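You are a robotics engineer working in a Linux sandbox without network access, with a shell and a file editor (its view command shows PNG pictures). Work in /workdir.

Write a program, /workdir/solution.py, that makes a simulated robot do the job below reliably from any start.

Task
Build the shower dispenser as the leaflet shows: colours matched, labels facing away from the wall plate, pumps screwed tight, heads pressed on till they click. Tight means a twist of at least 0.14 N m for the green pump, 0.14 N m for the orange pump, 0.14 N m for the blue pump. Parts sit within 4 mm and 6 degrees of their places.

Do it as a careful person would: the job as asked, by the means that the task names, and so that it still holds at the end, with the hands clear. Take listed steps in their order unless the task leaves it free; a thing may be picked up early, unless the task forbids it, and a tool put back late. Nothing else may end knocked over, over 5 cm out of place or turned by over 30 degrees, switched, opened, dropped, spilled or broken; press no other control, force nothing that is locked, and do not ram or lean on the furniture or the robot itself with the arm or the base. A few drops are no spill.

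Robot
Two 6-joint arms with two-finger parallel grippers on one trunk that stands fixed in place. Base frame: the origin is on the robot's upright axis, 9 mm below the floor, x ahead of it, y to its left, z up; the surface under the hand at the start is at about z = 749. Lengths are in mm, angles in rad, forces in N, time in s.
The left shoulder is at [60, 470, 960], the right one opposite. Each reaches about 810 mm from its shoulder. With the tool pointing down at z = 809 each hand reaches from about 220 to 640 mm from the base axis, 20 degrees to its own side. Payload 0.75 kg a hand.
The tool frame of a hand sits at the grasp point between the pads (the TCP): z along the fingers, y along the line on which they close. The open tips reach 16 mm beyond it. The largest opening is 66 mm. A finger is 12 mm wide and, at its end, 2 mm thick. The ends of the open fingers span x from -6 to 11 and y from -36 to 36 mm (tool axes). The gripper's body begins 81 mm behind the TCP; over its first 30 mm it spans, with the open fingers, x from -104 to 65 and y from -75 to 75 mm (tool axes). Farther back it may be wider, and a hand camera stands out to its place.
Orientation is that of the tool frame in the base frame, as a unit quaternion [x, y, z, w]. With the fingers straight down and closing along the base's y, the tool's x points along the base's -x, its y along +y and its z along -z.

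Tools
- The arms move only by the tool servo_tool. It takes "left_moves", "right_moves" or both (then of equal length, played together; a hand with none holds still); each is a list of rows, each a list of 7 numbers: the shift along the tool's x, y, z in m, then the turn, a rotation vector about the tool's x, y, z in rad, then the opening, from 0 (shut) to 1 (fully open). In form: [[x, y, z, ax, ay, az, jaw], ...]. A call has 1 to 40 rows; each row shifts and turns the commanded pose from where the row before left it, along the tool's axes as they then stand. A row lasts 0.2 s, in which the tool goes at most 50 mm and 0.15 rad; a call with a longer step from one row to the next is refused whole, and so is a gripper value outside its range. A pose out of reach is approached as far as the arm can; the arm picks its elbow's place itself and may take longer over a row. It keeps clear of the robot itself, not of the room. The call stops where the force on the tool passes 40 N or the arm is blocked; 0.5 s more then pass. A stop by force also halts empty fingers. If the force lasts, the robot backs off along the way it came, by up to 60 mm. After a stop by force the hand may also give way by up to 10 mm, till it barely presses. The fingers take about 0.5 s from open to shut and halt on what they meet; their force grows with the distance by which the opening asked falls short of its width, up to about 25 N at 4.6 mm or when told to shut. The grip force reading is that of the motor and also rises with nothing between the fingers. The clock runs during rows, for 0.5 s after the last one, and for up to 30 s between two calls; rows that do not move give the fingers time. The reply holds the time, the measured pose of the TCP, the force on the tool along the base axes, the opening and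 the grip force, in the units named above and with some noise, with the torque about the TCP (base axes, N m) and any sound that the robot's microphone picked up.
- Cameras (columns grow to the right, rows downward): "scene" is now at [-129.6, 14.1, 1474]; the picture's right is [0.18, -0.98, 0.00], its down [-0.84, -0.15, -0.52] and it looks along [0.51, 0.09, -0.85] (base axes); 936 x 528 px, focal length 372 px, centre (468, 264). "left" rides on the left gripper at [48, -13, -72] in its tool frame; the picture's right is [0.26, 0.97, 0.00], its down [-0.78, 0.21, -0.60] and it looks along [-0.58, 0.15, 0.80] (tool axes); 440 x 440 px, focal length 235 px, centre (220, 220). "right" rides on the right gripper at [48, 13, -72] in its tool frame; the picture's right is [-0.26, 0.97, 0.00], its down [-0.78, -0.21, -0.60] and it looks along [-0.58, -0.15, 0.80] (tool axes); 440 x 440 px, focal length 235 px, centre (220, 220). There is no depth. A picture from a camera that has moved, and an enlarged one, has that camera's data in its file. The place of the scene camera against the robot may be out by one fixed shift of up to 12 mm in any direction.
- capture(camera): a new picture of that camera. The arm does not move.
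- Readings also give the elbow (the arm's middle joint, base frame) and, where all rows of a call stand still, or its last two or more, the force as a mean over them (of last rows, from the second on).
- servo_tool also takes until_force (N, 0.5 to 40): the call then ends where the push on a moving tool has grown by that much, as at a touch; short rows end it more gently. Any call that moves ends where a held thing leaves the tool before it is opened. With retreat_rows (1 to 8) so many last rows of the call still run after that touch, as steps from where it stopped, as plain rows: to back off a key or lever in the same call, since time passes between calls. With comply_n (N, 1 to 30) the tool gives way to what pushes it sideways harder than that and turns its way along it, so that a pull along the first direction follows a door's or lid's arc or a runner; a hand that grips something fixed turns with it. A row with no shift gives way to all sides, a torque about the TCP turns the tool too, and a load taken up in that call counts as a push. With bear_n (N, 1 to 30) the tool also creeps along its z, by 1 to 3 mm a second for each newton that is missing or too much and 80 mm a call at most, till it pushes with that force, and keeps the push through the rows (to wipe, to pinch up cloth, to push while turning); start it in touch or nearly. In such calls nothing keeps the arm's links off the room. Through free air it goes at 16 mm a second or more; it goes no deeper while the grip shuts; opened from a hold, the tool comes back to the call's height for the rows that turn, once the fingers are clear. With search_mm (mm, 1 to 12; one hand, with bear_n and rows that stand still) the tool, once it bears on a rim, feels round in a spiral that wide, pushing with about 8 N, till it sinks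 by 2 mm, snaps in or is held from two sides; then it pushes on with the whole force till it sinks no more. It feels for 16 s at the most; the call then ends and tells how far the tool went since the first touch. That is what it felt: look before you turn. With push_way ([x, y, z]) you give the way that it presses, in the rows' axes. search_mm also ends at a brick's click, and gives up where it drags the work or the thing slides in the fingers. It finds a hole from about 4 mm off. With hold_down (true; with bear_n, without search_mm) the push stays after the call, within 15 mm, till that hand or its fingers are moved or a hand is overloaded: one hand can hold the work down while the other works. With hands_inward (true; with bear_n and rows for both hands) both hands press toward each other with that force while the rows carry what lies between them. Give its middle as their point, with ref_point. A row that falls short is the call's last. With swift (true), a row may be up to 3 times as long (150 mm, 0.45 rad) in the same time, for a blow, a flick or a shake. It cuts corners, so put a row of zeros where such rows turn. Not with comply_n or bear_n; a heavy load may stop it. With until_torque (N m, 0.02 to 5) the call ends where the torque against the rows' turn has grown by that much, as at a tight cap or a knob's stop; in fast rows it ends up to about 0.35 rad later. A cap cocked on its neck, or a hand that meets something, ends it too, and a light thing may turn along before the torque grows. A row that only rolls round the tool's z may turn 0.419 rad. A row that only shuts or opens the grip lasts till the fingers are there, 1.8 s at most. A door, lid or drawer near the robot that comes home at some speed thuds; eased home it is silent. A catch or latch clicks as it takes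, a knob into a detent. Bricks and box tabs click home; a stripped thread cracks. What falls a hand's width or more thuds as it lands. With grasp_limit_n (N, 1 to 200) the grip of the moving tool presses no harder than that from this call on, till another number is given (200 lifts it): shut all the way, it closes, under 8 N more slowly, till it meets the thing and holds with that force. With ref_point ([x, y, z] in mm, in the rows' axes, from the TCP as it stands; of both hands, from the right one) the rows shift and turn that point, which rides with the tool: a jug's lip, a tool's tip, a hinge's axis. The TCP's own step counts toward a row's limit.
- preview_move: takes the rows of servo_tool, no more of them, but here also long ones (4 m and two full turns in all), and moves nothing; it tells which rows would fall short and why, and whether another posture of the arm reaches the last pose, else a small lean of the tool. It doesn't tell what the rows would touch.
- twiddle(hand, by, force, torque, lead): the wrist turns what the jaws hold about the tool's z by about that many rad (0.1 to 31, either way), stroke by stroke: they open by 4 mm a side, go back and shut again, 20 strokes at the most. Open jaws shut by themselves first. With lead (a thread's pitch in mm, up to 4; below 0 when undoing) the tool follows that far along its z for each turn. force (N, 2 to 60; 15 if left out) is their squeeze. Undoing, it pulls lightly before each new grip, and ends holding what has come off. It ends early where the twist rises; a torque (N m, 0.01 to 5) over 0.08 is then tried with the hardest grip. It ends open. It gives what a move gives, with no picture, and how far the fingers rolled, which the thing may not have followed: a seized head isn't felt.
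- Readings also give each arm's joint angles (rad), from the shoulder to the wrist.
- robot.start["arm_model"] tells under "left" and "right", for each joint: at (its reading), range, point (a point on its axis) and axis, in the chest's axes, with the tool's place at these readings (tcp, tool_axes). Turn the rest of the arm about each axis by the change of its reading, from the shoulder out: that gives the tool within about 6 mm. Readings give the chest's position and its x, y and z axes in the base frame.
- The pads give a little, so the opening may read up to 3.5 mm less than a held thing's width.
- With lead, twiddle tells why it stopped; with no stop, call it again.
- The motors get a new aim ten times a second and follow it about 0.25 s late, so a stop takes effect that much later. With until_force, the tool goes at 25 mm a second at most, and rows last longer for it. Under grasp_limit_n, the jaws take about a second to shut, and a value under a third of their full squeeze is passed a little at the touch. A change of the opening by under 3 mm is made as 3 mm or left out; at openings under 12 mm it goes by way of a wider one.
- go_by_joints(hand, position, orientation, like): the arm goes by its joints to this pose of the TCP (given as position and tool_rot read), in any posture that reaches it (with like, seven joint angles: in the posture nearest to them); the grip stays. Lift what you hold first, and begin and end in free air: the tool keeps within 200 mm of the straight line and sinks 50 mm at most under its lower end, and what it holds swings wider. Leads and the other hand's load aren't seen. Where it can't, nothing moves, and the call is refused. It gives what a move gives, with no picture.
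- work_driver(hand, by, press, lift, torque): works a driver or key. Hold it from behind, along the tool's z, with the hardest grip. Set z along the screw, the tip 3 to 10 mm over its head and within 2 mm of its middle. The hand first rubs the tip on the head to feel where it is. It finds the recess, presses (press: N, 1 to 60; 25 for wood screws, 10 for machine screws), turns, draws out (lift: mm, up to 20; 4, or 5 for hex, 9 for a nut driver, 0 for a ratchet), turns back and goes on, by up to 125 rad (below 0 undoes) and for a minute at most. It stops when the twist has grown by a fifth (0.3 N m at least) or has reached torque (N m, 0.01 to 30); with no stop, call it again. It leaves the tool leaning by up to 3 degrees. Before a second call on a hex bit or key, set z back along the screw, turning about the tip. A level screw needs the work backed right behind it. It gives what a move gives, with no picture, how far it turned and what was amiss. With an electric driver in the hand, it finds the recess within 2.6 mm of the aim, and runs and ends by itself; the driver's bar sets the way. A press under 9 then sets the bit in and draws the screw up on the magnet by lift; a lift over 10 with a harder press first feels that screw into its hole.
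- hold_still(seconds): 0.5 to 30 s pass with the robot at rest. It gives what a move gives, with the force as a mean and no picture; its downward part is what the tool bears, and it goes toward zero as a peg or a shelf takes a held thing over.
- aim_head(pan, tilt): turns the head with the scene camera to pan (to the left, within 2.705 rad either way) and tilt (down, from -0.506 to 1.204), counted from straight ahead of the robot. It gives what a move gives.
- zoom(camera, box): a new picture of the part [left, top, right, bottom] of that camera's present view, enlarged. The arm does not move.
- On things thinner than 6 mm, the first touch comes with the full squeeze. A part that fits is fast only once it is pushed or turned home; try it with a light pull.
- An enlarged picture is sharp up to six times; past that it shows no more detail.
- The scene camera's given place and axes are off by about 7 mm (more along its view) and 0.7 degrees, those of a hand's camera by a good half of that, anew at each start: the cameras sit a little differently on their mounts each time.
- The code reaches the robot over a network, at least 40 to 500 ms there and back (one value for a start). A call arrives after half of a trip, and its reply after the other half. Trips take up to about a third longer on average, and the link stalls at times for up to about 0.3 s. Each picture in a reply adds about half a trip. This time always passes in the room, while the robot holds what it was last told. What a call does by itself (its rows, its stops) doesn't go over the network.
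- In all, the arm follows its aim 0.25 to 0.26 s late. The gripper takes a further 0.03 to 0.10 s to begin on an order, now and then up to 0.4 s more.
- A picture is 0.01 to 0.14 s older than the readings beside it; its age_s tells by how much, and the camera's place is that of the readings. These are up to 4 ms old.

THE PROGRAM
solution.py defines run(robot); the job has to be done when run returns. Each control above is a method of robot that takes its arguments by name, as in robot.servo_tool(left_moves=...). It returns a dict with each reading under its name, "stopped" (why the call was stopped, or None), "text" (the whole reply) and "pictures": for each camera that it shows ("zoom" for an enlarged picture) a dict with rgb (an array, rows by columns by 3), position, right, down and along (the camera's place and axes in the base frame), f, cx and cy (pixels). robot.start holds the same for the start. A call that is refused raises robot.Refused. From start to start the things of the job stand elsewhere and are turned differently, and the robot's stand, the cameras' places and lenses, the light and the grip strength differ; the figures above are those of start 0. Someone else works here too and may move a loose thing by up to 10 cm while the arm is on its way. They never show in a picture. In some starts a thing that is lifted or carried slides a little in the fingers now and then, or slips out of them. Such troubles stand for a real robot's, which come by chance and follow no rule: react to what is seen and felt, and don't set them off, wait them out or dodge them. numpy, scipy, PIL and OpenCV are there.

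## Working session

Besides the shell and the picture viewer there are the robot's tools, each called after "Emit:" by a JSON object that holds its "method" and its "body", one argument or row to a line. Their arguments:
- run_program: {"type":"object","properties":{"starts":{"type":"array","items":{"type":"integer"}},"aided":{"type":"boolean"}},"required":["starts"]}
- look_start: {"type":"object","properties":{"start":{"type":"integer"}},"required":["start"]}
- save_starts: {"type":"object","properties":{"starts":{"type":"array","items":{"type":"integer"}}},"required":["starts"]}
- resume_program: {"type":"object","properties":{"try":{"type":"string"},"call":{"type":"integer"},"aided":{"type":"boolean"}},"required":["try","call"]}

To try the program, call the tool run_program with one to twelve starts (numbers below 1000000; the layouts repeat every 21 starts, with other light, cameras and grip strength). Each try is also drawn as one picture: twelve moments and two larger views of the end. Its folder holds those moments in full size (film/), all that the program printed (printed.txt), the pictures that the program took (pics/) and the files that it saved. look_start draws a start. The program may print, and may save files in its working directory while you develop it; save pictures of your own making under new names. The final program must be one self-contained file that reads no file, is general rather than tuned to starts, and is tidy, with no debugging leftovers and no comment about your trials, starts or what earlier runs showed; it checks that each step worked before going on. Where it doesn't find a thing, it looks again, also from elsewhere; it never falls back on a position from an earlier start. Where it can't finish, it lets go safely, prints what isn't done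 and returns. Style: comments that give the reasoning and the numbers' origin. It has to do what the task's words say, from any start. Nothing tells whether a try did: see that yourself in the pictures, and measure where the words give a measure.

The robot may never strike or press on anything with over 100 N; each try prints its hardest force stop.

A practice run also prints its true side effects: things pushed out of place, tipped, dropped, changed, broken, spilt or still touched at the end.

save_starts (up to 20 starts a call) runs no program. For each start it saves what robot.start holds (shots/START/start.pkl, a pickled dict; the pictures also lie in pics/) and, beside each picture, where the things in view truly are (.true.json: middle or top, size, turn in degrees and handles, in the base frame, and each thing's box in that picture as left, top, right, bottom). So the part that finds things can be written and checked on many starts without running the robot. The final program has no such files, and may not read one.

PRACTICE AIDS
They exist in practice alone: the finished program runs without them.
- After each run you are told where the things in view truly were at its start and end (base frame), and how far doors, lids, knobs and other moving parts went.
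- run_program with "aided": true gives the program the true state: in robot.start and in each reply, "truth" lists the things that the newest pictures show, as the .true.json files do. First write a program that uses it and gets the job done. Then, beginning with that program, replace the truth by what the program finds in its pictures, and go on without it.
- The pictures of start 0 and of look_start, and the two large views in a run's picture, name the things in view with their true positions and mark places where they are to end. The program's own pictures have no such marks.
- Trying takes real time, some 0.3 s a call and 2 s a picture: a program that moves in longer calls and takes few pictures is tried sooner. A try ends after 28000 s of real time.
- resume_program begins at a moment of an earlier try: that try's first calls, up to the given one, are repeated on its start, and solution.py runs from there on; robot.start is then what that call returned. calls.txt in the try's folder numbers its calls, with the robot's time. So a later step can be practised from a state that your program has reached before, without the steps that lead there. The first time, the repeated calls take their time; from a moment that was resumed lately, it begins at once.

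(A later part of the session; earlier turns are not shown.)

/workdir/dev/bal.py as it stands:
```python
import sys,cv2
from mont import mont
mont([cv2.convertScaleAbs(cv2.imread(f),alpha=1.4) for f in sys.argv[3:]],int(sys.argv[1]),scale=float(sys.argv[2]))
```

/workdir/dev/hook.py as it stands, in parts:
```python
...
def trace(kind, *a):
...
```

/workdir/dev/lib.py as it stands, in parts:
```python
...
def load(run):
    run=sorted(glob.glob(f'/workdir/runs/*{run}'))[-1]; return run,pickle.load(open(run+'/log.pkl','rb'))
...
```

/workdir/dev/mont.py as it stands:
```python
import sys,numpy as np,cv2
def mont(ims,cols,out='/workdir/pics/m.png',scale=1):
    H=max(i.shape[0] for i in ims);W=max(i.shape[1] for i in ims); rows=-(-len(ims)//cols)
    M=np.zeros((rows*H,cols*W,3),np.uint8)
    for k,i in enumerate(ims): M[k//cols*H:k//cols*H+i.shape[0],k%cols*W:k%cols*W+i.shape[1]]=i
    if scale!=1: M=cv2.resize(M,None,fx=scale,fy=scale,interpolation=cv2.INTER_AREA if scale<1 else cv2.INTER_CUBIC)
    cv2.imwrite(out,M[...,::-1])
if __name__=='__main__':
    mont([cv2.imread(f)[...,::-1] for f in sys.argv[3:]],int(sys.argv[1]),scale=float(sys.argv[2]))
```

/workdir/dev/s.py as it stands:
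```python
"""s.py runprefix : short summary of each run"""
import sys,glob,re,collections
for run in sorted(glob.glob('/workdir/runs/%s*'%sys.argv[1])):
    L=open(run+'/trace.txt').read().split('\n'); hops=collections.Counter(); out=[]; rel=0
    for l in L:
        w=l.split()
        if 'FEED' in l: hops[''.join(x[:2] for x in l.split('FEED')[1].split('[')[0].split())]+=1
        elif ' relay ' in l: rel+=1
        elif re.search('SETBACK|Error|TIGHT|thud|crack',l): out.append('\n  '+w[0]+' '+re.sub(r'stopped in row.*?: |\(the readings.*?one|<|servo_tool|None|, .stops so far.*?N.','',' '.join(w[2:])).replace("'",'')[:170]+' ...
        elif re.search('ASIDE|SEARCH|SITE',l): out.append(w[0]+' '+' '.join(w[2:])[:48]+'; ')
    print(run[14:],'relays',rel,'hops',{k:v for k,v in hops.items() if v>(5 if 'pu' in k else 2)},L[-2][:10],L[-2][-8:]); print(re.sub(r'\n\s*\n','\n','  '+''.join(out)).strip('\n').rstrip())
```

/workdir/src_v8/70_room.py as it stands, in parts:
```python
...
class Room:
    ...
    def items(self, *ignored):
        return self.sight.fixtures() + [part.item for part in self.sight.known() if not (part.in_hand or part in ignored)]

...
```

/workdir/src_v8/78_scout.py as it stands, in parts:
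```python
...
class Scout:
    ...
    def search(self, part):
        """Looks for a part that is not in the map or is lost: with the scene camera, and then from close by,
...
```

```bash
cd /workdir && python3 dev/s.py 065 | grep -v SITE | cut -c1-150; grep -h "RESULT.*pump" runs/065*/trace.txt | sed -E 's/.*\[([^]]*)\].*/\1/' | awk '{printf "%.0f/%.0f ", $3, sqrt($4*$4+$5*$5)}'
```

```text
065_start81 relays 7 hops {'orbo': 4} 865  1398   cpu 142
065_start82 relays 3 hops {'pl': 3} 803  1532   cpu 128
  649 SETBACK the green head has moved [fit_head, fit, bring, pick, grip]
  662 SEARCH green head [ 575. -435. 749.6];
065_start88 relays 5 hops {'pl': 3, 'blco': 3} 914  1592   cpu 168
  68 SETBACK the plate has left the fingers [place_bracket, put_aside, pick, __exit__, venture, move]
  187 SETBACK the right arm was stopped: the held thing left the tool; the commanded pose is now the measured one [fit_bottle, fit, bring, carry_on, t
  457 SETBACK the green pump has left the fingers [fit_pump, fit, bring, pick, __exit__, venture, move]
065_start89 relays 3 hops {} 764  1318   cpu 118
065_start90 relays 4 hops {} 837  1740   cpu 142
  487 SETBACK the blue pump has slipped [fit_pump, fit, feed, dip, check_grip]
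065_start91 relays 4 hops {} 789  1370   cpu 142
065_start92 relays 5 hops {} 827  1818   cpu 164
  350 SETBACK the blue collar has moved [fit_collar, fit, bring, pick, grip]
065_start93 relays 4 hops {} 790  1404   cpu 124
065_start94 relays 4 hops {'blbo': 3} 807  1453   cpu 139
  216 SETBACK the blue bottle has slipped [fit_bottle, fit, feed, dip, check_grip]
065_start95 relays 0 hops {}   4     9   op 65.9

065_start96 relays 5 hops {'blco': 3} 1307  2961  cpu 397
  211 SETBACK the right arm was stopped: the held thing left the tool; the commanded pose is now the measured one [fit_plate, fit, bring, pick, make_r
  221 ASIDE green pump; 
  732 SETBACK the green head is not at its place [fit_head, fit]
  771 SEARCH green head [515. 90. 754.6]; 773 SEARCH green head [194.4 41.2 754.6]; 775 SEARCH green head [ 200. -577.5 754.6]; 777 SEARCH green head 
  811 SETBACK the green head is nowhere to be seen [fit_head, fit, bring, pick, search]
  850 SEARCH green head [515. 90. 758.8]; 852 SEARCH green head [398.8 90. 758.8]; 855 SEARCH green head [286.2 146.2 758.8]; 859 SEARCH green head [5
  896 SETBACK the green head is nowhere to be seen [fit_head, fit, bring, pick, search]
  935 SEARCH green head [515. 90. 759.4]; 937 SEARCH green head [194.4 41.2 759.4]; 940 SEARCH green head [616.2 243.8 759.4]; 943 SEARCH green head [
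  982 SETBACK the green head is nowhere to be seen [fit_head, fit, bring, pick, search]
  999 SETBACK no grasp takes the green head to its place [fit_head, fit, bring, pick, choose_grasp, cheapest]
  1015 SEARCH green head [515. 90. 759.]; 1017 SEARCH green head [ 200. -577.5 759. ]; 1019 SEARCH green head [192.5 -15. 759. ]; 1023 SEARCH green he
  1059 SETBACK the green head is nowhere to be seen [fit_head, fit, bring, pick, choose_grasp, examine, search]
  1098 SEARCH green head [515. 90. 759.]; 1100 SEARCH green head [ 200. -577.5 759. ]; 1102 SEARCH green head [192.5 -15. 759. ]; 1106 SEARCH green he
  1138 SETBACK the green head is nowhere to be seen [fit_head, fit, bring, pick, search]
  1177 SEARCH green head [515. 90. 759.]; 1180 SEARCH green head [391.2 116.2 759. ]; 1183 SEARCH green head [ 200. -577.5 759. ]; 1186 SEARCH green h
  1218 SETBACK the green head is nowhere to be seen [fit_head, fit, bring, pick, search]
  1257 SEARCH green head [515. 90. 759.]; 1259 SEARCH green head [192.5 -15. 759. ]; 1262 SEARCH green head [503.8 217.5 759. ]; 1265 SEARCH green hea
  1300 SETBACK the green head is nowhere to be seen [fit_head, fit, bring, pick, search]
065_start97 relays 7 hops {} 852  1669   cpu 145
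  349 SETBACK the orange collar has turned too far in the fingers [fit_collar, fit, feed, dip]
0/0 1/0 5/3 6/4 -1/2 1/1 0/1 0/1 -0/0 5/3 5/4 4/2 0/1 0/0 0/1 0/1 5/4 0/1 5/5 0/0 4/3 0/2 0/1 -1/1 2/1 3/4 2/2 -0/1 1/0 3/3 0/1 4/3 0/0 
```

```bash
cd /workdir; ls -la runs/065_start95 runs/065_start95/bal; cat runs/065_start95/printed.txt | tail; cat runs/065_start95/calls.txt | tail -5; tail -3 runs/065_start95/trace.txt | cut -c1-200; ls -d runs/*start51; for d in runs/*start51; do tail -2 $d/calls.txt; tail -3 $d/printed.txt | cut -c1-200; done; free -g; nproc; ls -la --time-style=full-iso runs/065_start9[3-7]/solution.py runs/065_start9[3-7]/trace.txt | cut -c30-
```

```text
runs/065_start95:
total 1076
drwxr-xr-x   5 agent agent   4096 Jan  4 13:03 .
drwxr-xr-x 152 agent agent   4096 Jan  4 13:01 ..
drwxr-xr-x   2 agent agent   4096 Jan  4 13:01 bal
-rw-r--r--   1 agent agent    192 Jan  1  1970 calls.txt
drwxr-xr-x   2 agent agent   4096 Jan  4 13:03 film
-rw-r--r--   1 agent agent 916686 Jan  1  1970 film.png
drwxr-xr-x   2 agent agent   4096 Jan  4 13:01 pics
-rw-r--r--   1 agent agent      0 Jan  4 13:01 printed.txt
-rw-r--r--   1 agent agent 153401 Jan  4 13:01 solution.py
-rw-r--r--   1 agent agent    220 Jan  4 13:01 trace.txt

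runs/065_start95/bal:
total 3016
drwxr-xr-x 2 agent agent    4096 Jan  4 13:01 .
drwxr-xr-x 5 agent agent    4096 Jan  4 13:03 ..
-rw-r--r-- 1 agent agent  596938 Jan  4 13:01 006.png
-rw-r--r-- 1 agent agent 2478758 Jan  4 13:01 012.png
8 11.9 s zoom
9 12.3 s zoom
10 12.7 s zoom
11 13.1 s zoom
12 13.5 s zoom
  3     5     mv l   [ 300.  643. 1058.] miss [-0.1  1.2 -2.4] [-15   8   0  17   1 -19] F [10  7  5] op 65.9
  4     9     mv r   [ 300. -641. 1059.] miss [ 0.   0.6 -1.5] [-14   3   2  23   1 -12] F [ 8 -7  5] op 65.9
runs/055_start51
runs/056_start51
32 88.7 s servo_tool
33 89.0 s capture
739 1465.7 s zoom
740 1469.7 s servo_tool
The dispenser is built.
               total        used        free      shared  buff/cache   available
Mem:               3           0           2           0           1           3
Swap:              0           0           0
2
01 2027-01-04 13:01:12.997259943 +0000 runs/065_start93/solution.py
90 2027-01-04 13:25:11.009547009 +0000 runs/065_start93/trace.txt
01 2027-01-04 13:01:11.515341753 +0000 runs/065_start94/solution.py
82 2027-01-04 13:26:33.069588012 +0000 runs/065_start94/trace.txt
01 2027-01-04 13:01:04.576281640 +0000 runs/065_start95/solution.py
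20 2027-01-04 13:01:10.569361436 +0000 runs/065_start95/trace.txt
01 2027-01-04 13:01:04.584926076 +0000 runs/065_start96/solution.py
60 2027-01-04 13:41:28.616529857 +0000 runs/065_start96/trace.txt
01 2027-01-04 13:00:55.558386650 +0000 runs/065_start97/solution.py
19 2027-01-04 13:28:19.713359670 +0000 runs/065_start97/trace.txt
```

```bash
cd /workdir && awk '$1>=675 && $1<=732' runs/065_start96/trace.txt | cut -c1-170 | grep -v "  mv .   " | head -40;  R=runs/065_start96/bal;  ls $R | awk -F. '$1>=680 && $1<=732' | tr '\n' ' '
```

```text
675  1264 STAGE screw the blue pump tight cpu 132
675  1264  plan green head right w 22 at [ 578.8 -406.4  761.6] tilt 20 q [ 0.1  1.1  0.8 -0.   1.6 -0.1] cost 1.6
678  1278   look r ghe:0.87
678  1278  plan green head right w 22 at [ 578.5 -406.4  761.6] tilt 20 q [ 0.1  1.1  0.8 -0.   1.6 -0.1] cost 1.3
681  1282   look r ghe:0.87
683  1284     mv r T [ 569. -415.  762.] miss [-1.   0.7 -1.3] [ 1  7 -7  2  9 -4] F [-4 -2  3] op 35.0
684  1286  gripped green head 20.8 of 22 force 26.5
686  1287   look r ghe:0.99 in hand [ 0.1  0.2  1.6  0.   0.8 -0.9]
686  1287  bring green head GOAL [371.7  69.2 911.5] 45
689  1301   look r br:0.70 pl:0.81 opu:0.79 gco:0.76 oco:0.77 bco:0.79 ghe:1.06 bhe:0.35 bhe:0.50 gpu:0.76 in hand [ 0.2  0.2  1.5 -0.1  1.  -0.9]
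690  1301   look s gbo:0.65 br:0.71 pl:0.65!16 opu:0.80 bpu:0.83 gco:0.81 oco:0.83 bco:0.78 gpu:0.80
693  1307   look r br:0.54 pl:0.81 opu:0.72 gco:0.81 oco:0.80 ghe:1.05 gpu:0.73 gpu:0.73 in hand [ 0.1  0.2  1.4 -0.2  1.  -1. ]
694  1307   look s gbo:0.81 br:0.73 pl:0.69 opu:0.81 bpu:0.82 gco:0.83 oco:0.84 bco:0.75 gpu:0.84
695  1307   look r pl:0.77 gpu:0.79 gco:0.80 oco:0.80 ghe:0.95 in hand [ 0.1  0.1  1.5 -0.2  0.8 -1.1]
701  1319     mv r T [364.  61. 935.] miss [0.7 2.4 6.1] [ -1  -3 -12   6  -1   2] F [14 19  8] op 20.8
701  1319   FEED green head [ 0.7  1.8 -0.9] 1.6 depth 0.9 0 elbow 0.65
702  1322     mv r T [364.  59. 935.] miss [2.3 2.9 6.7] [ -5  -2 -14  14  -5   4] F [ -8 -12   9] op 20.8
702  1322   STIR green head [ 0.4  0.4 -0.9] 1.1 depth 0.9 0 elbow 0.65
703  1326     mv r T [364.  60. 935.] miss [2.8 4.1 6.8] [ -5  -5  -7  16 -17  -1] F [ 9 12 17] op 20.8
703  1326   STIR green head [ 0.2  0.9 -1. ] 1.3 depth 1.0 0 elbow 0.66
705  1330     mv r T [364.  60. 935.] miss [0.4 0.6 3.1] [  0   6 -21   1  14   4] F [19 23  4] op 20.8
705  1330   DOWN [0.6 0.4 3.3]
708  1334   look r pl:0.77 gpu:0.74 opu:0.80 bpu:0.82 oco:0.83 bco:0.81 ghe:0.27 ghe:0.30
709  1334   look r pl:0.77 gpu:0.64 oco:0.82 ghe:0.16 ghe:0.18 LOST ['ghe']
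712  1353   look r gbo:0.54 obo:0.81 bbo:0.52 br:0.38 br:0.44 pl:0.40 pl:0.41 gpu:0.66 opu:0.66 bpu:0.72 gco:0.82 oco:0.52 bco:0.78 ghe:0.16!13 ghe:0.17 LOST ['ghe']
713  1353   look r obo:0.74 pl:0.23 pl:0.24 gpu:0.71 opu:0.64 bpu:0.78 gco:0.83 oco:0.43 bco:0.40 bco:0.39 ghe:0.10 ghe:0.14 LOST ['pl', 'ghe']
716  1367   look l gpu:0.48 opu:0.80 gco:0.52 ghe:0.12!13 ghe:0.11 LOST ['ghe']
717  1367   look l gpu:0.54 gco:0.50 bhe:0.00 bhe:0.00 ghe:0.09!18 ghe:0.08!14 LOST ['bhe', 'ghe']
719  1369   look l pl:0.81 gpu:0.43 opu:0.80 gco:0.51 ghe:0.26!20 ghe:0.24!13 LOST ['ghe']
720  1369   look l gpu:0.52 gco:0.45 bhe:0.00 bhe:0.00 ghe:0.07!13 ghe:0.02 LOST ['bhe', 'ghe']
723  1382   look r gbo:0.75 obo:0.82 bbo:0.57 br:0.41 br:0.43 pl:0.37 pl:0.41 gpu:0.56 opu:0.71 bpu:0.70 gco:0.79 oco:0.59 bco:0.67 ghe:0.18 ghe:0.01 LOST ['ghe']
724  1382   look r obo:0.74 pl:0.22 pl:0.23 gpu:0.58 opu:0.70 bpu:0.70 gco:0.83 oco:0.46 bco:0.41 bco:0.39 ghe:0.11!19 ghe:0.04 LOST ['pl', 'ghe']
726  1388   look r pl:0.38 pl:0.38 gpu:0.81 opu:0.67 bpu:0.76 gco:0.83 oco:0.04 oco:0.02 ghe:0.04!17 ghe:0.00 LOST ['oco', 'ghe']
727  1388   look r pl:0.44 gpu:0.76 opu:0.48 bpu:0.81 gco:0.67 oco:0.07 oco:0.06 ghe:0.00 ghe:0.18 LOST ['oco', 'ghe']
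730  1400   look l pl:0.81 gpu:0.47 opu:0.64 bpu:0.83 gco:0.22 gco:0.27 oco:0.73 bco:0.81
732  1405   look l pl:0.72 opu:0.80 bpu:0.82 oco:0.80 bco:0.82 ghe:0.03 LOST ['ghe']
732  1405 SETBACK the green head is not at its place ['fit_head', 'fit']
732  1405 STAGE setback cpu 151
681.png 686.png 689.png 690.png 693.png 694.png 695.png 708.png 709.png 712.png 713.png 716.png 717.png 719.png 720.png 723.png 724.png 726.png 727.png 730.png 732.png 
```

```bash
cd /workdir && awk '$1>=686 && $1<=707' runs/065_start96/trace.txt | cut -c1-170 | grep -E "mv |<"; python3 - <<'E'
import pickle,numpy as np
np.set_printoptions(precision=3,suppress=True,linewidth=200)
for run,calls in (('065_start96',(703,704,705)),('061_start63',(745,746))):
    L=pickle.load(open(f'runs/{run}/log.pkl','rb'))['log']
    for c in calls:
        n,k,r=L[c-1][:3]
        print(c,n,r.get('right_joint angles'),'want',r.get('want'),'aim',r.get('aim'),r['text'][:0], len(k['right_moves']), np.sum(k['right_moves'],0)[:6]*1000)
E
R=runs/065_start96/bal; python3 dev/bal.py 4 0.75 $R/693.png $R/709.png $R/713.png $R/717.png
```

```text
688  1301     mv r   [367.  62. 956.] miss [  3.9   2.5 -10.7] [ -1  51 -65  -4  18   9] F [ 7 10  0] op 20.8
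691  1305     mv r   [362.  60. 962.] miss [-1.9 -0.4 10. ] [  1 -12  -8   3  13   4] F [19 26  4] op 20.8
692  1307     mv r   [374.  21. 955.] miss [-0.1  0.2 -1. ] [ 0  0  3  0 -3 -1] F [17 20  2] op 20.8
696  1312     mv r   [363.  58. 947.] miss [-0.6 -1.3  0.2] [  1 -20  38  -5 -22  -4] F [18 25  2] op 20.8
697  1314     mv r   [362.  59. 943.] miss [-1.   0.8  4. ] [  0   0 -11   7   9  -4] F [-1 -1 -4] op 20.8
698  1315     mv r   [364.  58. 938.] miss [ 1.2 -0.2 -1. ] [ 0  1  1 -5 -4  2] F [17 22  3] op 20.8
699  1316     mv r   [362.  58. 943.] miss [-1.2 -0.3  3.7] [  0   1 -14   4  17   2] F [-4 -5 -4] op 20.8
700  1317     mv r   [364.  59. 941.] miss [1.4 0.7 2.1] [ 0  0 -6 -3 -2  1] F [-6 -9 -5] op 20.8
701  1319     mv r T [364.  61. 935.] miss [0.7 2.4 6.1] [ -1  -3 -12   6  -1   2] F [14 19  8] op 20.8
702  1322     mv r T [364.  59. 935.] miss [2.3 2.9 6.7] [ -5  -2 -14  14  -5   4] F [ -8 -12   9] op 20.8
703  1326     mv r T [364.  60. 935.] miss [2.8 4.1 6.8] [ -5  -5  -7  16 -17  -1] F [ 9 12 17] op 20.8
704  1328     mv r   [365.  58. 943.] miss [ 2.  -1.1 -9.4] [ -2   2  26  -4 -20  -3] F [-15 -20  -3] op 20.8
705  1330     mv r T [364.  60. 935.] miss [0.4 0.6 3.1] [  0   6 -21   1  14   4] F [19 23  4] op 20.8
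707  1334     mv r   [ 366.   44. 1017.] miss [ 1.5  1.5 10.7] [  -2   61 -154    8   69   24] F [ 2  4 -4] op 33.7
703 servo_tool [0.944, 0.871, 0.0, 0.658, 0.332, 1.41, 1.993] want [0.949 0.876 0.665 0.316 1.427 1.994] aim [0.951 0.868 0.664 0.315 1.424 1.991]  15 [-0.512 -0.918 -0.437  4.714 -2.614  2.355]
704 servo_tool [0.944, 0.908, 0.0, 0.557, 0.319, 1.492, 2.019] want [0.946 0.906 0.531 0.323 1.512 2.022] aim [0.948 0.898 0.517 0.322 1.514 2.024]  4 [ 12.801   5.533 -25.064 -14.714  18.283  -1.004]
705 servo_tool [0.946, 0.894, 0.0, 0.611, 0.325, 1.447, 2.0] want [0.946 0.888 0.632 0.324 1.433 1.996] aim [0.948 0.847 0.631 0.328 1.43  1.993]  6 [  3.592  -1.794  -4.507 -23.362  21.076 -17.155]
745 servo_tool [1.045, 0.894, 0.0, 0.703, 0.171, 1.019, 2.808] want [1.045 0.907 0.699 0.174 1.014 2.806] aim [1.047 0.865 0.698 0.173 1.009 2.808]  15 [  6.839  -0.64  -15.945  -2.738  11.191  -0.483]
746 servo_tool [1.042, 0.946, 0.0, 0.581, 0.175, 1.105, 2.819] want [1.042 0.923 0.591 0.178 1.093 2.815] aim [1.04  0.915 0.577 0.181 1.094 2.818]  4 [ 6.299  2.639 -4.024 13.859 -9.799  7.973]
```

View /workdir/pics/m.png

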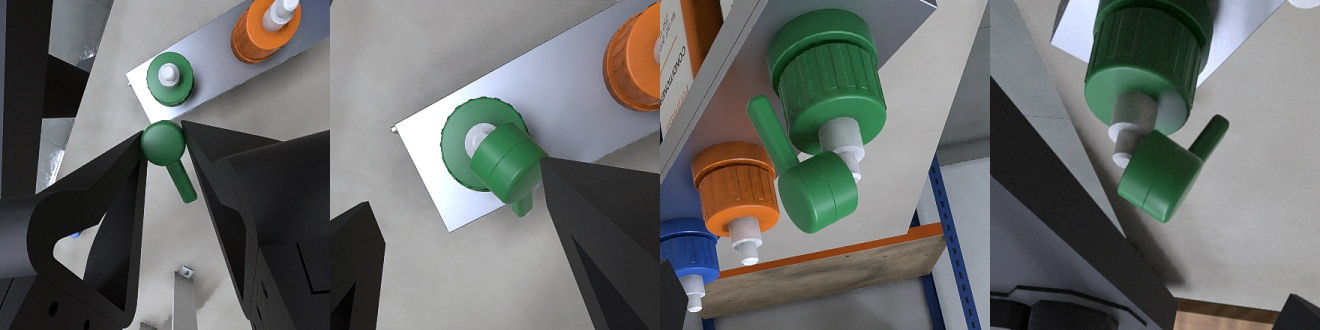

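```bash
cd /workdir && python3 - <<'E'
import re,glob,collections,numpy as np
D=collections.defaultdict(list)
for f in glob.glob('runs/05[56]_*/trace.txt')+glob.glob('runs/06[125]*/trace.txt'):
    cur=None
    for l in open(f):
        m=re.search(r'FEED (?:\w+ )?(\w+) \[.*depth \S+ (\S+) elbow (\S+)',l)
        if m:
            if m[1]=='pump' and m[2]=='0': continue
            if cur and cur[0]==(m[1],m[2]): cur[2]+=1
            else: cur=[(m[1],m[2]),float(m[3]),1]; D[m[1]].append(cur)
        elif 'bring' in l: cur=None
for k,v in D.items():
    e=np.array([x[1] for x in v]); h=np.array([x[2] for x in v])
    print(k,*['%.1f-%.1f: n=%d hops %.2f max %d |'%(a,b,s.sum(),h[s].mean(),h[s].max()) for a,b in ((0,.55),(.55,.75),(.75,1),(1,1.4),(1.4,3)) if (s:=(e>=a)&(e<b)).any()])
E
grep -n "^JOINT_LOW\|^JOINT_HIGH" src/*.py; sed -n '/^def reach_costs/,/^class Place/p;/^class Planner/,$p' src/75_grasps.py | grep -v "^$"; grep -n "RELAY_COST.*=" src/75_grasps.py
```

```text
bottle 0.6-0.8: n=3 hops 1.00 max 1 | 0.8-1.0: n=28 hops 1.00 max 1 | 1.0-1.4: n=90 hops 1.02 max 3 | 1.4-3.0: n=190 hops 1.02 max 3 |
plate 0.6-0.8: n=3 hops 1.00 max 1 | 0.8-1.0: n=4 hops 1.00 max 1 | 1.0-1.4: n=8 hops 2.12 max 7 | 1.4-3.0: n=38 hops 1.55 max 6 |
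collar 0.6-0.8: n=5 hops 1.00 max 1 | 0.8-1.0: n=18 hops 1.33 max 3 | 1.0-1.4: n=25 hops 1.28 max 4 | 1.4-3.0: n=101 hops 1.43 max 7 |
pump 0.6-0.8: n=3 hops 1.00 max 1 | 0.8-1.0: n=26 hops 1.00 max 1 | 1.0-1.4: n=68 hops 1.07 max 4 | 1.4-3.0: n=212 hops 1.01 max 3 |
head 0.6-0.8: n=4 hops 1.25 max 2 | 0.8-1.0: n=19 hops 1.26 max 4 | 1.0-1.4: n=36 hops 1.17 max 2 | 1.4-3.0: n=82 hops 1.20 max 6 |
src/40_kinematics.py:9:JOINT_LOW = np.array([-1.3, -1.1, 0.42, -2.8, 0.25, -2.92])
src/40_kinematics.py:10:JOINT_HIGH = np.array([1.6, 1.2, 2.9, 2.8, 2.12, 2.92])
def reach_costs(arm, part, tools, travel, dragging=False):
    """Cost of holding the part with the tool at these poses and straight above them; infinite out of reach."""
    stages, way = np.array([tools] * 3), haul(arm, part, tools)
    stages[..., :3, 3] += [share * (way + (0, 0, travel + 10)) for share in (0, 0.5, 1)]
    q, drag = arm.model.solve(stages), np.linalg.norm(way, axis=-1)
    possible = within_range(q).all(0) & (abs(np.diff(q, axis=0)).max((0, -1)) < 0.25 + travel / 400 + drag / 150)
    costs = strain(q).max(0) + 2 * (1 + tools[..., 2, 2]) + np.sqrt(drag) / 2
    return np.where(possible & (dragging | (drag == 0)), costs, np.inf)
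class Place:
class Planner:
    """The cheapest way of one part to its goal, as a chain of grasps with stops on the table between them.
    A part that is only to be put aside makes at least one stop. What is now at its goal does not count
    then, and a way on from the stop is liked but not needed.
    """
    def __init__(self, room, part, goal, grasps, aside=False):
        self.room, self.part, self.goal, self.grasps, self.aside = room, part, goal, grasps, aside
        self.tools = np.array([grasp.tool for grasp in grasps])
        self.dislike = np.array([grasp.cost for grasp in grasps])
        self.openings = np.array([grasp.opening for grasp in grasps])
        self.items, self.table = room.items(part), room.sight.table
        self.spot_items = self.items + [block for owner, block in room.reserved if owner is not part]
    def _off_table(self, tools):
        """Which of these poses (any x grasps) keep the hand out of the table."""
        balls = np.array([hand_balls(opening) for opening in self.openings])
        heights = np.einsum("...gj,gnj->...gn", tools[..., 2, :3], balls[..., :3]) + tools[..., 2, 3:]
        return (heights - balls[..., 3]).min(-1) > self.table.pose[2, 3] - 1.5
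    def costs(self, place, items):
        """Cost for each arm, equivalent pose and grasp of having the hand at this place, among these items."""
        tools = equivalents(self.part, place.pose)[:, None] @ self.tools
        costs = np.array([reach_costs(arm, self.part, tools, place.travel, place.base is self.part)
                          for arm in self.room.arms])
        costs[:, ~self._off_table(tools)] = np.inf
        for opening in np.unique(self.openings):
            chosen = np.isfinite(costs).any(0) & (self.openings == opening)
            gap = clearance(items, *approach_balls(tools[chosen], opening))
            costs[:, chosen] += np.interp(gap, (-2.5, 0, 3, 10), (15, 3, 1, 0), left=np.inf)
        return np.maximum(costs, self.costs(place.then, items)) if place.then else costs
    def least_cost(self, place, items):
        return (self.costs(place, items) + self.dislike).min()
    def spots(self, rest):
        """Free places on the table for the part lying in this way; those with more room are liked better."""
        part = self.part
        headings = full_circle({"collar": 1, "bracket": 24}.get(part.kind, 12))
        poses = level_poses(np.arange(270, 600, 40), np.arange(-440, 441, 55), headings) @ rest
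        skin = carry_each(self.table.pose @ poses, part.shape.skin[::max(1, len(part.shape.skin) // 60)])
        gaps = np.minimum(clearance(self.spot_items, skin, 15) + 15, self.room.sight.inside_rim(skin).min(1) - 40)
        return [Place(self.table, T, cost=4 * np.exp(-(gap - 15) / 10)) for T, gap in zip(poses, gaps) if gap > 15]
    def _rough_costs(self, spots):
        """Costs (spots x arms x grasps) by reach alone, for spots that differ only in position and heading."""
        tools = np.array([equivalents(self.part, spot.pose) for spot in spots])[:, :, None]
        spin, grasp = np.nonzero(self._off_table(tools[0] @ self.tools))
        costs = np.full((len(spots), 2, tools.shape[1], len(self.grasps)), np.inf)
        for first, (number, arm) in itertools.product(range(0, len(spots), 200), enumerate(self.room.arms)):
            some = slice(first, first + 200)
            costs[some, number, spin, grasp] = reach_costs(arm, self.part, tools[some, spin, 0] @ self.tools[grasp], LIFT)
        return costs.min(2)
    def cheapest(self, first_costs):
        """Given the costs (arms x grasps) of getting hold of the part: the arm's number, the grasp's
        number, and the place to take it next."""
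        goal_costs = (np.minimum(self.costs(self.goal, []), 2 * CLEARING_COST) if self.aside
                      else self.costs(self.goal, self.items)).min(1)
        places, total = [self.goal], (first_costs + self.dislike + goal_costs)[None]
        if self.aside or not total.min() < first_costs.min() + goal_costs.min() + RELAY_COST:
            spots, costs = [], []
            for rest in self.part.rests:
                if more := self.spots(rest):
                    spots, costs = spots + more, [*costs, *self._rough_costs(more)]
                    places = [self.goal, *spots]
                    total = self._with_stops(first_costs, goal_costs, spots, np.array(costs))
                    if np.isfinite(total.min()):
                        break
        if not np.isfinite(total.min()):
            raise Setback(f"no grasp takes the {self.part.name} to its place")
        place, arm, grasp = np.unravel_index(total.argmin(), total.shape)
        return arm, grasp, places[place]
    def _with_stops(self, first_costs, goal_costs, spots, costs):
        """The whole cost by way of the goal and each spot, with up to three stops. The slow test for things
        in the way is made only for the spots on the best chain, until that chain no longer changes."""
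        fees, tested = np.array([spot.cost + RELAY_COST for spot in spots]), set()
        while True:
            levels = [np.concatenate([goal_costs[None], np.full(costs.shape, np.inf)])]
            for _ in range(3):
                from_spot = fees + (costs + self.dislike + levels[0].min(0)).min((1, 2))
                levels.insert(0, np.concatenate([goal_costs[None], costs + from_spot[:, None, None]]))
            if self.aside:
                levels[0][0] = np.inf
            holding, chain_of_spots = first_costs, set()
            for onward in levels:
                spot = (holding + self.dislike + onward).min((1, 2)).argmin() - 1
                if spot < 0:
                    break
                holding = costs[spot]
                chain_of_spots.add(spot)
            if chain_of_spots <= tested:
                return first_costs + self.dislike + levels[0]
            for spot in chain_of_spots - tested:
                costs[spot] = self.costs(spots[spot], self.spot_items).min(1)
            tested |= chain_of_spots
10:RELAY_COST, CLEARING_COST = 4.0, 9.0
```

```bash
cd /workdir; wc -l src/*.py; cat src/60_sight.py
```

```text
    21 src/00_head.py
    96 src/10_geometry.py
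   242 src/20_shapes.py
   295 src/30_vision.py
    61 src/40_kinematics.py
   155 src/50_world.py
    74 src/55_parts.py
   315 src/60_sight.py
   174 src/65_arm.py
   101 src/70_room.py
   232 src/75_grasps.py
   165 src/78_scout.py
   264 src/80_handler.py
   519 src/90_job.py
  2714 total

# ---------------------------------------------------------------------------------------------
# Looking
# ---------------------------------------------------------------------------------------------

GOOD_FIT, FAIR_FIT = 0.55, 0.42  # the quality that a part needs when found anew, and right where it is expected
DECK = deck_shape()
# The leaflet, an A3 sheet that leans back, with a margin. As black, its drawings are never taken for parts.
LEAFLET, LEAFLET_LEAN = block_shape((-10, -225, 0), (150, 225, 315), BLACK), 0.42
# How far a thing may have moved since it was last seen: untouched, touched, shoved, and in the fingers.
STILL = np.array([0.15, 0.15, 0.03, 3e-4, 3e-4, 0.001])
TOUCHED = np.array([2.5, 2.5, 0.1, 0.002, 0.002, 0.05])
MOVED = np.array([10, 10, 0.3, 0.005, 0.005, 0.2])
GRIPPED = np.array([1.5, 0.3, 1.5, 0.004, 0.05, 0.015])
SLIPPED = np.array([5, 1.5, 7, 0.02, 0.25, 0.1])


def camera_pose(data):
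    u, _, v = np.linalg.svd(np.c_[data["right"], data["down"], data["along"]])
    return pose(u @ v, data["position"])


class Camera(Body):
    def __init__(self, kalman, name, data, local, sigma, holder=None):
        super().__init__(kalman, local, sigma)
        self.name, self.holder = name, holder
        self.focal, self.centre = data["f"], np.array([data["cx"], data["cy"]])
        self.size = np.array(data["rgb"].shape[1::-1])
        self.tint = None  # the table's colour as this camera shows it, at unit brightness
        self.opening = FULL_OPENING

    def pixels(self, points):
        points = carry(inverse(self.pose), points)
        return points[..., :2] / np.maximum(points[..., 2:], 10) * self.focal + self.centre

    def fingers(self, opening):
        """Balls in a hand camera's frame that cover what it sees of its own hand."""
        balls = hand_balls(opening)
        balls = np.c_[carry(inverse(self.local), balls[:, :3]), balls[:, 3] + 2]
        return balls[np.linalg.norm(balls[:, :3], axis=1) > 1.3 * balls[:, 3]]

    def framed(self, points):
        """Which points, given in a hand camera's frame, are in its picture and not behind the open fingers."""
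        inside = abs(points[:, :2]).max(1) * self.focal < points[:, 2] * self.size[0] / 2.1
        return inside & ~meets_balls(unit(points), self.fingers(FULL_OPENING))


class Sight:
    """Takes pictures and keeps the map in step with them."""

    def __init__(self, robot, kalman):
        self.robot, self.kalman = robot, kalman
        self.table = Body(kalman, shift(z=741), [0, 0, 10, 0, 0, 0])
        self.parts = make_parts(kalman)
        self.scene = self.table_rim = None
        self.leaflet = None  # its pose in the scene camera's frame, with which the map corrects it

    def fixtures(self):
        return [(DECK, np.eye(4))] + ([] if self.leaflet is None else [(LEAFLET, self.scene.pose @ self.leaflet)])

    def known(self):
        return [part for part in self.parts.values() if part.known]

    def loose(self):
        return [part for part in self.known() if part.movable and part.holder is None]

    def on_plane(self, camera, rays, height=0.0):
        """Where rays of a camera meet the level plane at this height above the table."""
        T = camera.pose
        rays = rays @ T[:3, :3].T
        return T[:3, 3] + rays * (self.table.pose[2, 3] + height - T[2, 3]) / np.minimum(rays[:, 2:], -1e-3)

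    def inside_rim(self, points):
        """How far inside the table's rim each point lies."""
        along = unit(np.roll(self.table_rim, -1, 0) - self.table_rim)
        offset = points[..., None, :2] - self.table_rim
        return (along[:, 0] * offset[..., 1] - along[:, 1] * offset[..., 0]).min(-1)

    def _balance(self, camera, data):
        """The picture divided by the table's colour in it."""
        rgb = data["rgb"].astype(np.float32)
        small = cv2.blur(rgb, (5, 5))[2::6, 2::6] + 1
        v, u = grid(np.arange(small.shape[0]), np.arange(small.shape[1])).T * 6 + 2
        x, y, _ = self.on_plane(camera, np.c_[u - data["cx"], v - data["cy"], np.full(len(u), data["f"])]).T
        level = small.mean(2).ravel()
        tints = small.reshape(-1, 3) / level[:, None]
        # In front of the robot, most of what is bright and pale is table.
        likely = (abs(x - 470) < 220) & (abs(y) < 450) & (level > 60) & (np.ptp(tints, axis=1) < 0.6)
        if camera.tint is None:
            camera.tint = np.median(tints[likely], 0)
        alike = (abs(tints - camera.tint).max(1) < 0.025) & (level > 50)
        if (alike & likely).mean() > 0.15:
            camera.tint = np.median(tints[alike & likely], 0)
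        brightness = np.percentile(level[alike], 60) if alike.mean() > 0.03 else 140
        return rgb / (camera.tint * brightness).astype(np.float32)

    def _zoom(self, camera, low, high):
        box = [int(v) for v in (*low, *high)]
        return self.robot.zoom(camera=camera.name, box=box)["pictures"]["zoom"]

    def picture(self, camera, points=None):
        """A new picture, enlarged (five times at most) to frame these points of the map."""
        size = camera.size
        if points is not None:
            pixels = np.clip(camera.pixels(points), 0, camera.size)
            size = camera.size * np.clip(((np.ptp(pixels, axis=0) + 24) / camera.size).max(), 0.2, 1)
        if size[0] > 0.9 * camera.size[0]:
            data = self.robot.capture(camera=camera.name)["pictures"][camera.name]
        else:
            low = np.clip((pixels.min(0) + pixels.max(0) - size) / 2, 0, camera.size - size)
            data = self._zoom(camera, low, low + size)
        return Picture(self._balance(camera, data), data["f"], (data["cx"], data["cy"]),
                       camera.fingers(camera.opening) if camera.holder else None)

    def aim_scene_camera(self):
        """Points the head at the table, once and for all, and finds the table's rim."""
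        self.robot.aim_head(pan=0, tilt=0.85)
        data = self.robot.capture(camera="scene")["pictures"]["scene"]
        self.scene = Camera(self.kalman, "scene", data, camera_pose(data), [7, 7, 9, 0.01, 0.01, 0.01])
        picture = Picture(self._balance(self.scene, data), data["f"], (data["cx"], data["cy"]))
        pixels = grid(np.arange(picture.size[1]), np.arange(picture.size[0]))[:, ::-1]
        points = self.on_plane(self.scene, picture.rays(pixels))
        top = (picture.label == TABLE) & (abs(picture.signals[GREY]) < 0.05) & (picture.signals[BRIGHT] > -0.4)
        top &= (points[:, 0] < 800).reshape(top.shape)
        top = cv2.morphologyEx(cv2.medianBlur(top.astype(np.uint8), 3), cv2.MORPH_OPEN, np.ones((5, 5), np.uint8))
        _, patch, stats, _ = cv2.connectedComponentsWithStats(top)
        largest = points[patch.ravel() == 1 + stats[1:, cv2.CC_STAT_AREA].argmax(), :2]
        self.table_rim = cv2.approxPolyDP(cv2.convexHull(largest.astype(np.float32)), 6, True)[:, 0].astype(float)

    def panorama(self):
        """The whole table from the scene camera, put together from six pictures enlarged three times."""
        camera, tile = self.scene, self.scene.size // 3
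        corners = camera.pixels(np.array([(x, y, z) for x, z in ((190, 730), (800, 1020)) for y in (-680, 680)]))
        low, high = np.clip([corners.min(0), corners.max(0) - tile], 0, camera.size - tile)
        origin = np.floor(np.minimum(low, high))
        size = tuple(3 * int(v) for v in np.maximum(low, high) + tile - origin)
        centre = 3 * (camera.centre - origin)
        total = np.zeros((size[1], size[0], 4), np.float32)
        for corner in grid(np.linspace(low[0], high[0], 3), np.linspace(low[1], high[1], 2)):
            data = self._zoom(camera, corner, corner + tile)
            # Weights that fade towards each tile's rim leave no seams to be taken for edges.
            fade = np.outer(*(np.minimum(np.arange(n) + 1, n - np.arange(n)) for n in data["rgb"].shape[:2]))
            layer = np.dstack([self._balance(camera, data) * fade[..., None], fade]).astype(np.float32)
            scale = 3 * camera.focal / data["f"]
            offset = centre - 0.5 - scale * (np.array([data["cx"], data["cy"]]) - 0.5)
            total += cv2.warpAffine(layer, np.c_[np.eye(2) * scale, offset], size)
        return Picture(total[..., :3] / np.maximum(total[..., 3:], 1e-3), 3 * camera.focal, centre)

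    def find_leaflet(self, panorama):
        """Stands the leaflet where the least table shows just inside its outline, and the most just outside."""
        feet = (self.table.pose @ level_poses(np.arange(560, 860, 7), np.arange(-500, 501, 14), np.arange(-0.5, 0.51, 0.05))
                @ turn("y", LEAFLET_LEAN))
        across, up = np.linspace(-200, 200, 21), (6, 20, 40, 60)

        def table_share(points):
            pixels = panorama.pixels(carry_each(inverse(self.scene.pose) @ feet, points))
            return (panorama.label_at(pixels) == TABLE).mean(1)

        merit = (table_share(grid([0], across, [-6])) + table_share(grid([0], (-222, 222), up))
                 - 4 * table_share(grid([0], across, up)))
        self.leaflet = inverse(self.scene.pose) @ feet[merit.argmax()]

    def _others(self, eye, *ignored):
        """The shapes and poses of all else that is known, in the frame of an eye."""
        items = self.fixtures() + [part.item for part in self.known() if part not in ignored]
        return [(shape, inverse(eye) @ T) for shape, T in items]

    def unhidden(self, eye, points, *ignored):
        """Which points have none of the known things between them and the eye."""
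        distances = cast_scene(self._others(shift(*eye), *ignored), unit(points - eye))[0]
        return distances > np.linalg.norm(points - eye, axis=1) - 3

    def follow(self, camera, picture, part, stirs=(STILL, MOVED)):
        """Fits a part near its place in the map, and takes a good fit in. Returns True if it is there,
        False if it clearly is not, and None if the picture cannot tell.

        stirs are ever wider doubts about how far it has moved; the map takes over the first that explains it.
        """
        guess, rows = relative(part, camera)
        if part.kind == "rack":
            return True
        if picture.focal < 0.55 * np.linalg.norm(carry(guess, part.anchor)):  # pixels a mm
            return None
        others, doubt, best, missing = self._others(camera.pose, part), self.kalman.doubt(rows), None, True
        for sigma in stirs:
            root = part.stirred(part.footing.pivot, sigma)
            fit = Fit(picture, part.shape, guess, doubt + root @ root.T, others)
            if part.in_hand:
                fit.quality *= 1.25  # from so close, glints and the fingers' reflections spoil a fifth of the outline
            trace("follow", camera, picture, part, fit)
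            quality = fit.quality * (fit.surprise < 22)  # chance leaves 1 in 1000 above 22
            missing &= quality < 0.27 if fit.seen > 40 else sigma is not stirs[0]
            expected = sigma is stirs[0] and np.linalg.norm(fit.twist[:3]) < 8
            needed = FAIR_FIT if expected else max(GOOD_FIT, best[0].quality + 0.08 if best else 0)
            if fit.seen > 40 and quality > needed:
                best = fit, sigma, root @ root.T
            if fit.seen <= 40 or (best and (sigma is STILL or fit.quality > 0.8)):
                break
        if best is None:
            return False if missing else None
        fit, sigma, stir = best
        share = max((0.17, 0.45, 1), key=lambda share: fit.evidence(doubt + share ** 2 * stir))
        self.kalman.loosen(part.footing, share * sigma)
        self.kalman.update(rows, fit.info, fit.pull)
        return True

    def _patches(self, camera, picture, part):
        """Boxes round the patches of the part's material, over the table, that no known thing explains."""
        mask = cv2.morphologyEx((picture.label == part.material).astype(np.uint8), cv2.MORPH_OPEN,
                                np.ones((3, 3), np.uint8))[::2, ::2].copy()
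        v, u = np.nonzero(mask)
        rays = picture.rays(2.0 * np.c_[u, v])
        inside = np.maximum(*(self.inside_rim(self.on_plane(camera, rays, h)) for h in (0, part.anchor[2]))) > -40
        mask[v[~inside], u[~inside]] = 0
        v, u, rays = v[inside], u[inside], rays[inside]
        material = cast_scene(self._others(camera.pose, part), rays)[1]
        explained = np.zeros_like(mask)
        explained[v, u] = np.isin(material, (part.material, BLACK)) if part.material in COLOURS else material != TABLE
        mask[cv2.dilate(explained, np.ones((5, 5), np.uint8)) > 0] = 0
        mask = cv2.morphologyEx(mask, cv2.MORPH_CLOSE, np.ones((5, 5), np.uint8))
        _, _, stats, middles = cv2.connectedComponentsWithStats(mask)
        distance = np.linalg.norm(self.on_plane(camera, picture.rays(2 * middles)) - camera.pose[:3, 3], axis=1)
        area = stats[:, cv2.CC_STAT_AREA] * (2 * distance / picture.focal) ** 2
        # A patch under a tenth of the part's usual area is too little to tell what it is.
        least = 40 if part.kind in ("collar", "pump", "head") else 500
        order = [k for k in np.argsort(-area) if k > 0 and area[k] > least][:8]
        return [(2.0 * stats[k, :2], 2.0 * (stats[k, :2] + stats[k, 2:4])) for k in order]

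    def clues(self, camera, picture, part):
        """The places on the table at which the part's material shows unexplained."""
        middles = np.reshape([(low + high) / 2 for low, high in self._patches(camera, picture, part)], (-1, 2))
        return self.on_plane(camera, picture.rays(middles), 12)

    def _guesses(self, camera, picture, part, rests):
        """For each patch, way of resting and heading: the best place of the part's outline, and its score."""
        view, guesses = inverse(camera.pose), []
        headings = {"collar": 24 if len(rests) > 1 else 1, "head": 24, "bottle": 24}.get(part.kind, 72)
        for patch, (low, high) in enumerate(self._patches(camera, picture, part)):
            middle = (low + high)[None] / 2
            spot = self.on_plane(camera, picture.rays(middle), rests[0][2, 3])
            scale = picture.focal / carry(view, spot)[0, 2]
            if scale < 0.7:  # with fewer pixels a mm, the small parts of one colour look alike
                continue
            tolerance = (4 if part.shape.reach > 100 else 2.5) * scale
            half = np.minimum(0.35 * (high - low), 100 * scale) + 0.3 * min(part.shape.reach, 60) * scale
            shifts = grid(*(np.arange(-h, h, max(tolerance, h / 14)) for h in half))
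            margin = 2 * part.shape.reach * scale
            field = EdgeField(picture, low - margin, high + margin, tolerance)
            for rest, angle in itertools.product(rests, full_circle(headings)):
                lying = self.table.pose @ turn("z", angle) @ rest
                anchor, height = carry(lying, part.anchor), carry(rest, part.anchor)[2]

                def placed(pixel):
                    return shift(*self.on_plane(camera, picture.rays(pixel), height)[0] - anchor) @ lying

                outline = Outline(picture, part.shape, view @ placed(middle))
                if len(outline) >= 10:
                    scores = field.score(outline, shifts[:, None]) / (outline.trust.sum() + 5)
                    guesses.append((scores.max(), patch, rest, placed(middle + shifts[scores.argmax()])))
        return sorted(guesses, key=lambda guess: -guess[0])

    def find(self, camera, picture, part, rests):
        """Searches the whole picture for a part that lies in one of these ways, and enters it in the map."""
        view, others, tried, best = inverse(camera.pose), self._others(camera.pose, part), [], None
        table, table_rows = relative(self.table, camera)
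        for _, patch, rest, T in self._guesses(camera, picture, part, rests):
            same_patch = [old for old_patch, old in tried if old_patch == patch]
            if len(same_patch) >= 4 or any(np.linalg.norm(to_twist(inverse(T) @ old)[3:]) < 0.4 for old in same_patch):
                continue
            tried.append((patch, T))
            camera_doubt = self.kalman.doubt(adjoint(inverse(T) @ self.table.pose) @ table_rows)
            for sigma in {"pump": [PROPPED], "rack": [FLAT]}.get(part.kind, [FLAT, PROPPED]):
                doubt = spread(T, np.minimum(sigma, [3, 3, 3, 0.15, 0.15, 4 / part.shape.reach]))
                # Along the line of sight only the part's size tells where it is.
                sight = np.r_[unit(inverse(view @ T)[:3, 3]), 0, 0, 0]
                doubt += np.outer(sight, sight) * (camera_doubt[:3, :3].trace() + sigma[2] ** 2)
                doubt[3:, 3:] += camera_doubt[3:, 3:]
                fit = Fit(picture, part.shape, view @ T, part.without_spin(doubt), others)
                merit = fit.quality * fit.seen / (fit.seen + 15) - (0.1 if sigma is PROPPED else 0)
                if fit.quality > GOOD_FIT and fit.seen > 50 and (best is None or merit > best[0]):
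                    best = merit, fit, rest, sigma
                trace("find", camera, picture, part, fit)
                if not 0.2 < fit.quality < 0.75:
                    break
            if len(tried) >= 7:
                break
        if best is None:
            return False
        _, fit, rest, sigma = best
        part.known = True
        self.kalman.reset(part, None, camera.pose @ fit.pose, [50, 50, 50, 0.5, 0.5, 0.5])
        trust = 0.02 if part.kind == "rack" else 0.5  # the rack's model is only good enough to keep clear of it
        self.kalman.update(relative(part, camera)[1], trust * fit.info, trust * (fit.pull - fit.info @ fit.twist))
        self.lay(part, rest, sigma)
        trace("found", camera, picture, part, fit)
        return True

    def find_stack(self, panorama, stack):
        """Slides and turns a stack of parts over the table to where the picture best shows their colours."""
        footing, slides = stack[0].footing, np.arange(-120, 121, 8)
        poses, merit = footing.pose @ level_poses(slides, slides, np.arange(-0.9, 0.91, 0.09)), 0
        for part in stack:
            points = carry(inverse(footing.pose) @ part.pose, DICE.choice(part.shape.skin, int(part.shape.reach)))
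            labels = panorama.label_at(panorama.pixels(carry_each(inverse(self.scene.pose) @ poses, points)))
            merit += (labels == part.material).sum(1) - (labels == TABLE).sum(1)
        footing.local = poses[merit.argmax()]
        self.kalman.loosen(footing, MOVED)

    def lay(self, part, rest, sigma):
        """Tells the map that the part rests on the table in this way."""
        T = inverse(self.table.pose) @ part.pose
        wanted = turn("z", heading(T @ inverse(rest))) @ rest
        wanted[:2, 3] = T[:2, 3]
        self.kalman.pin(part, self.table, wanted, sigma)
```

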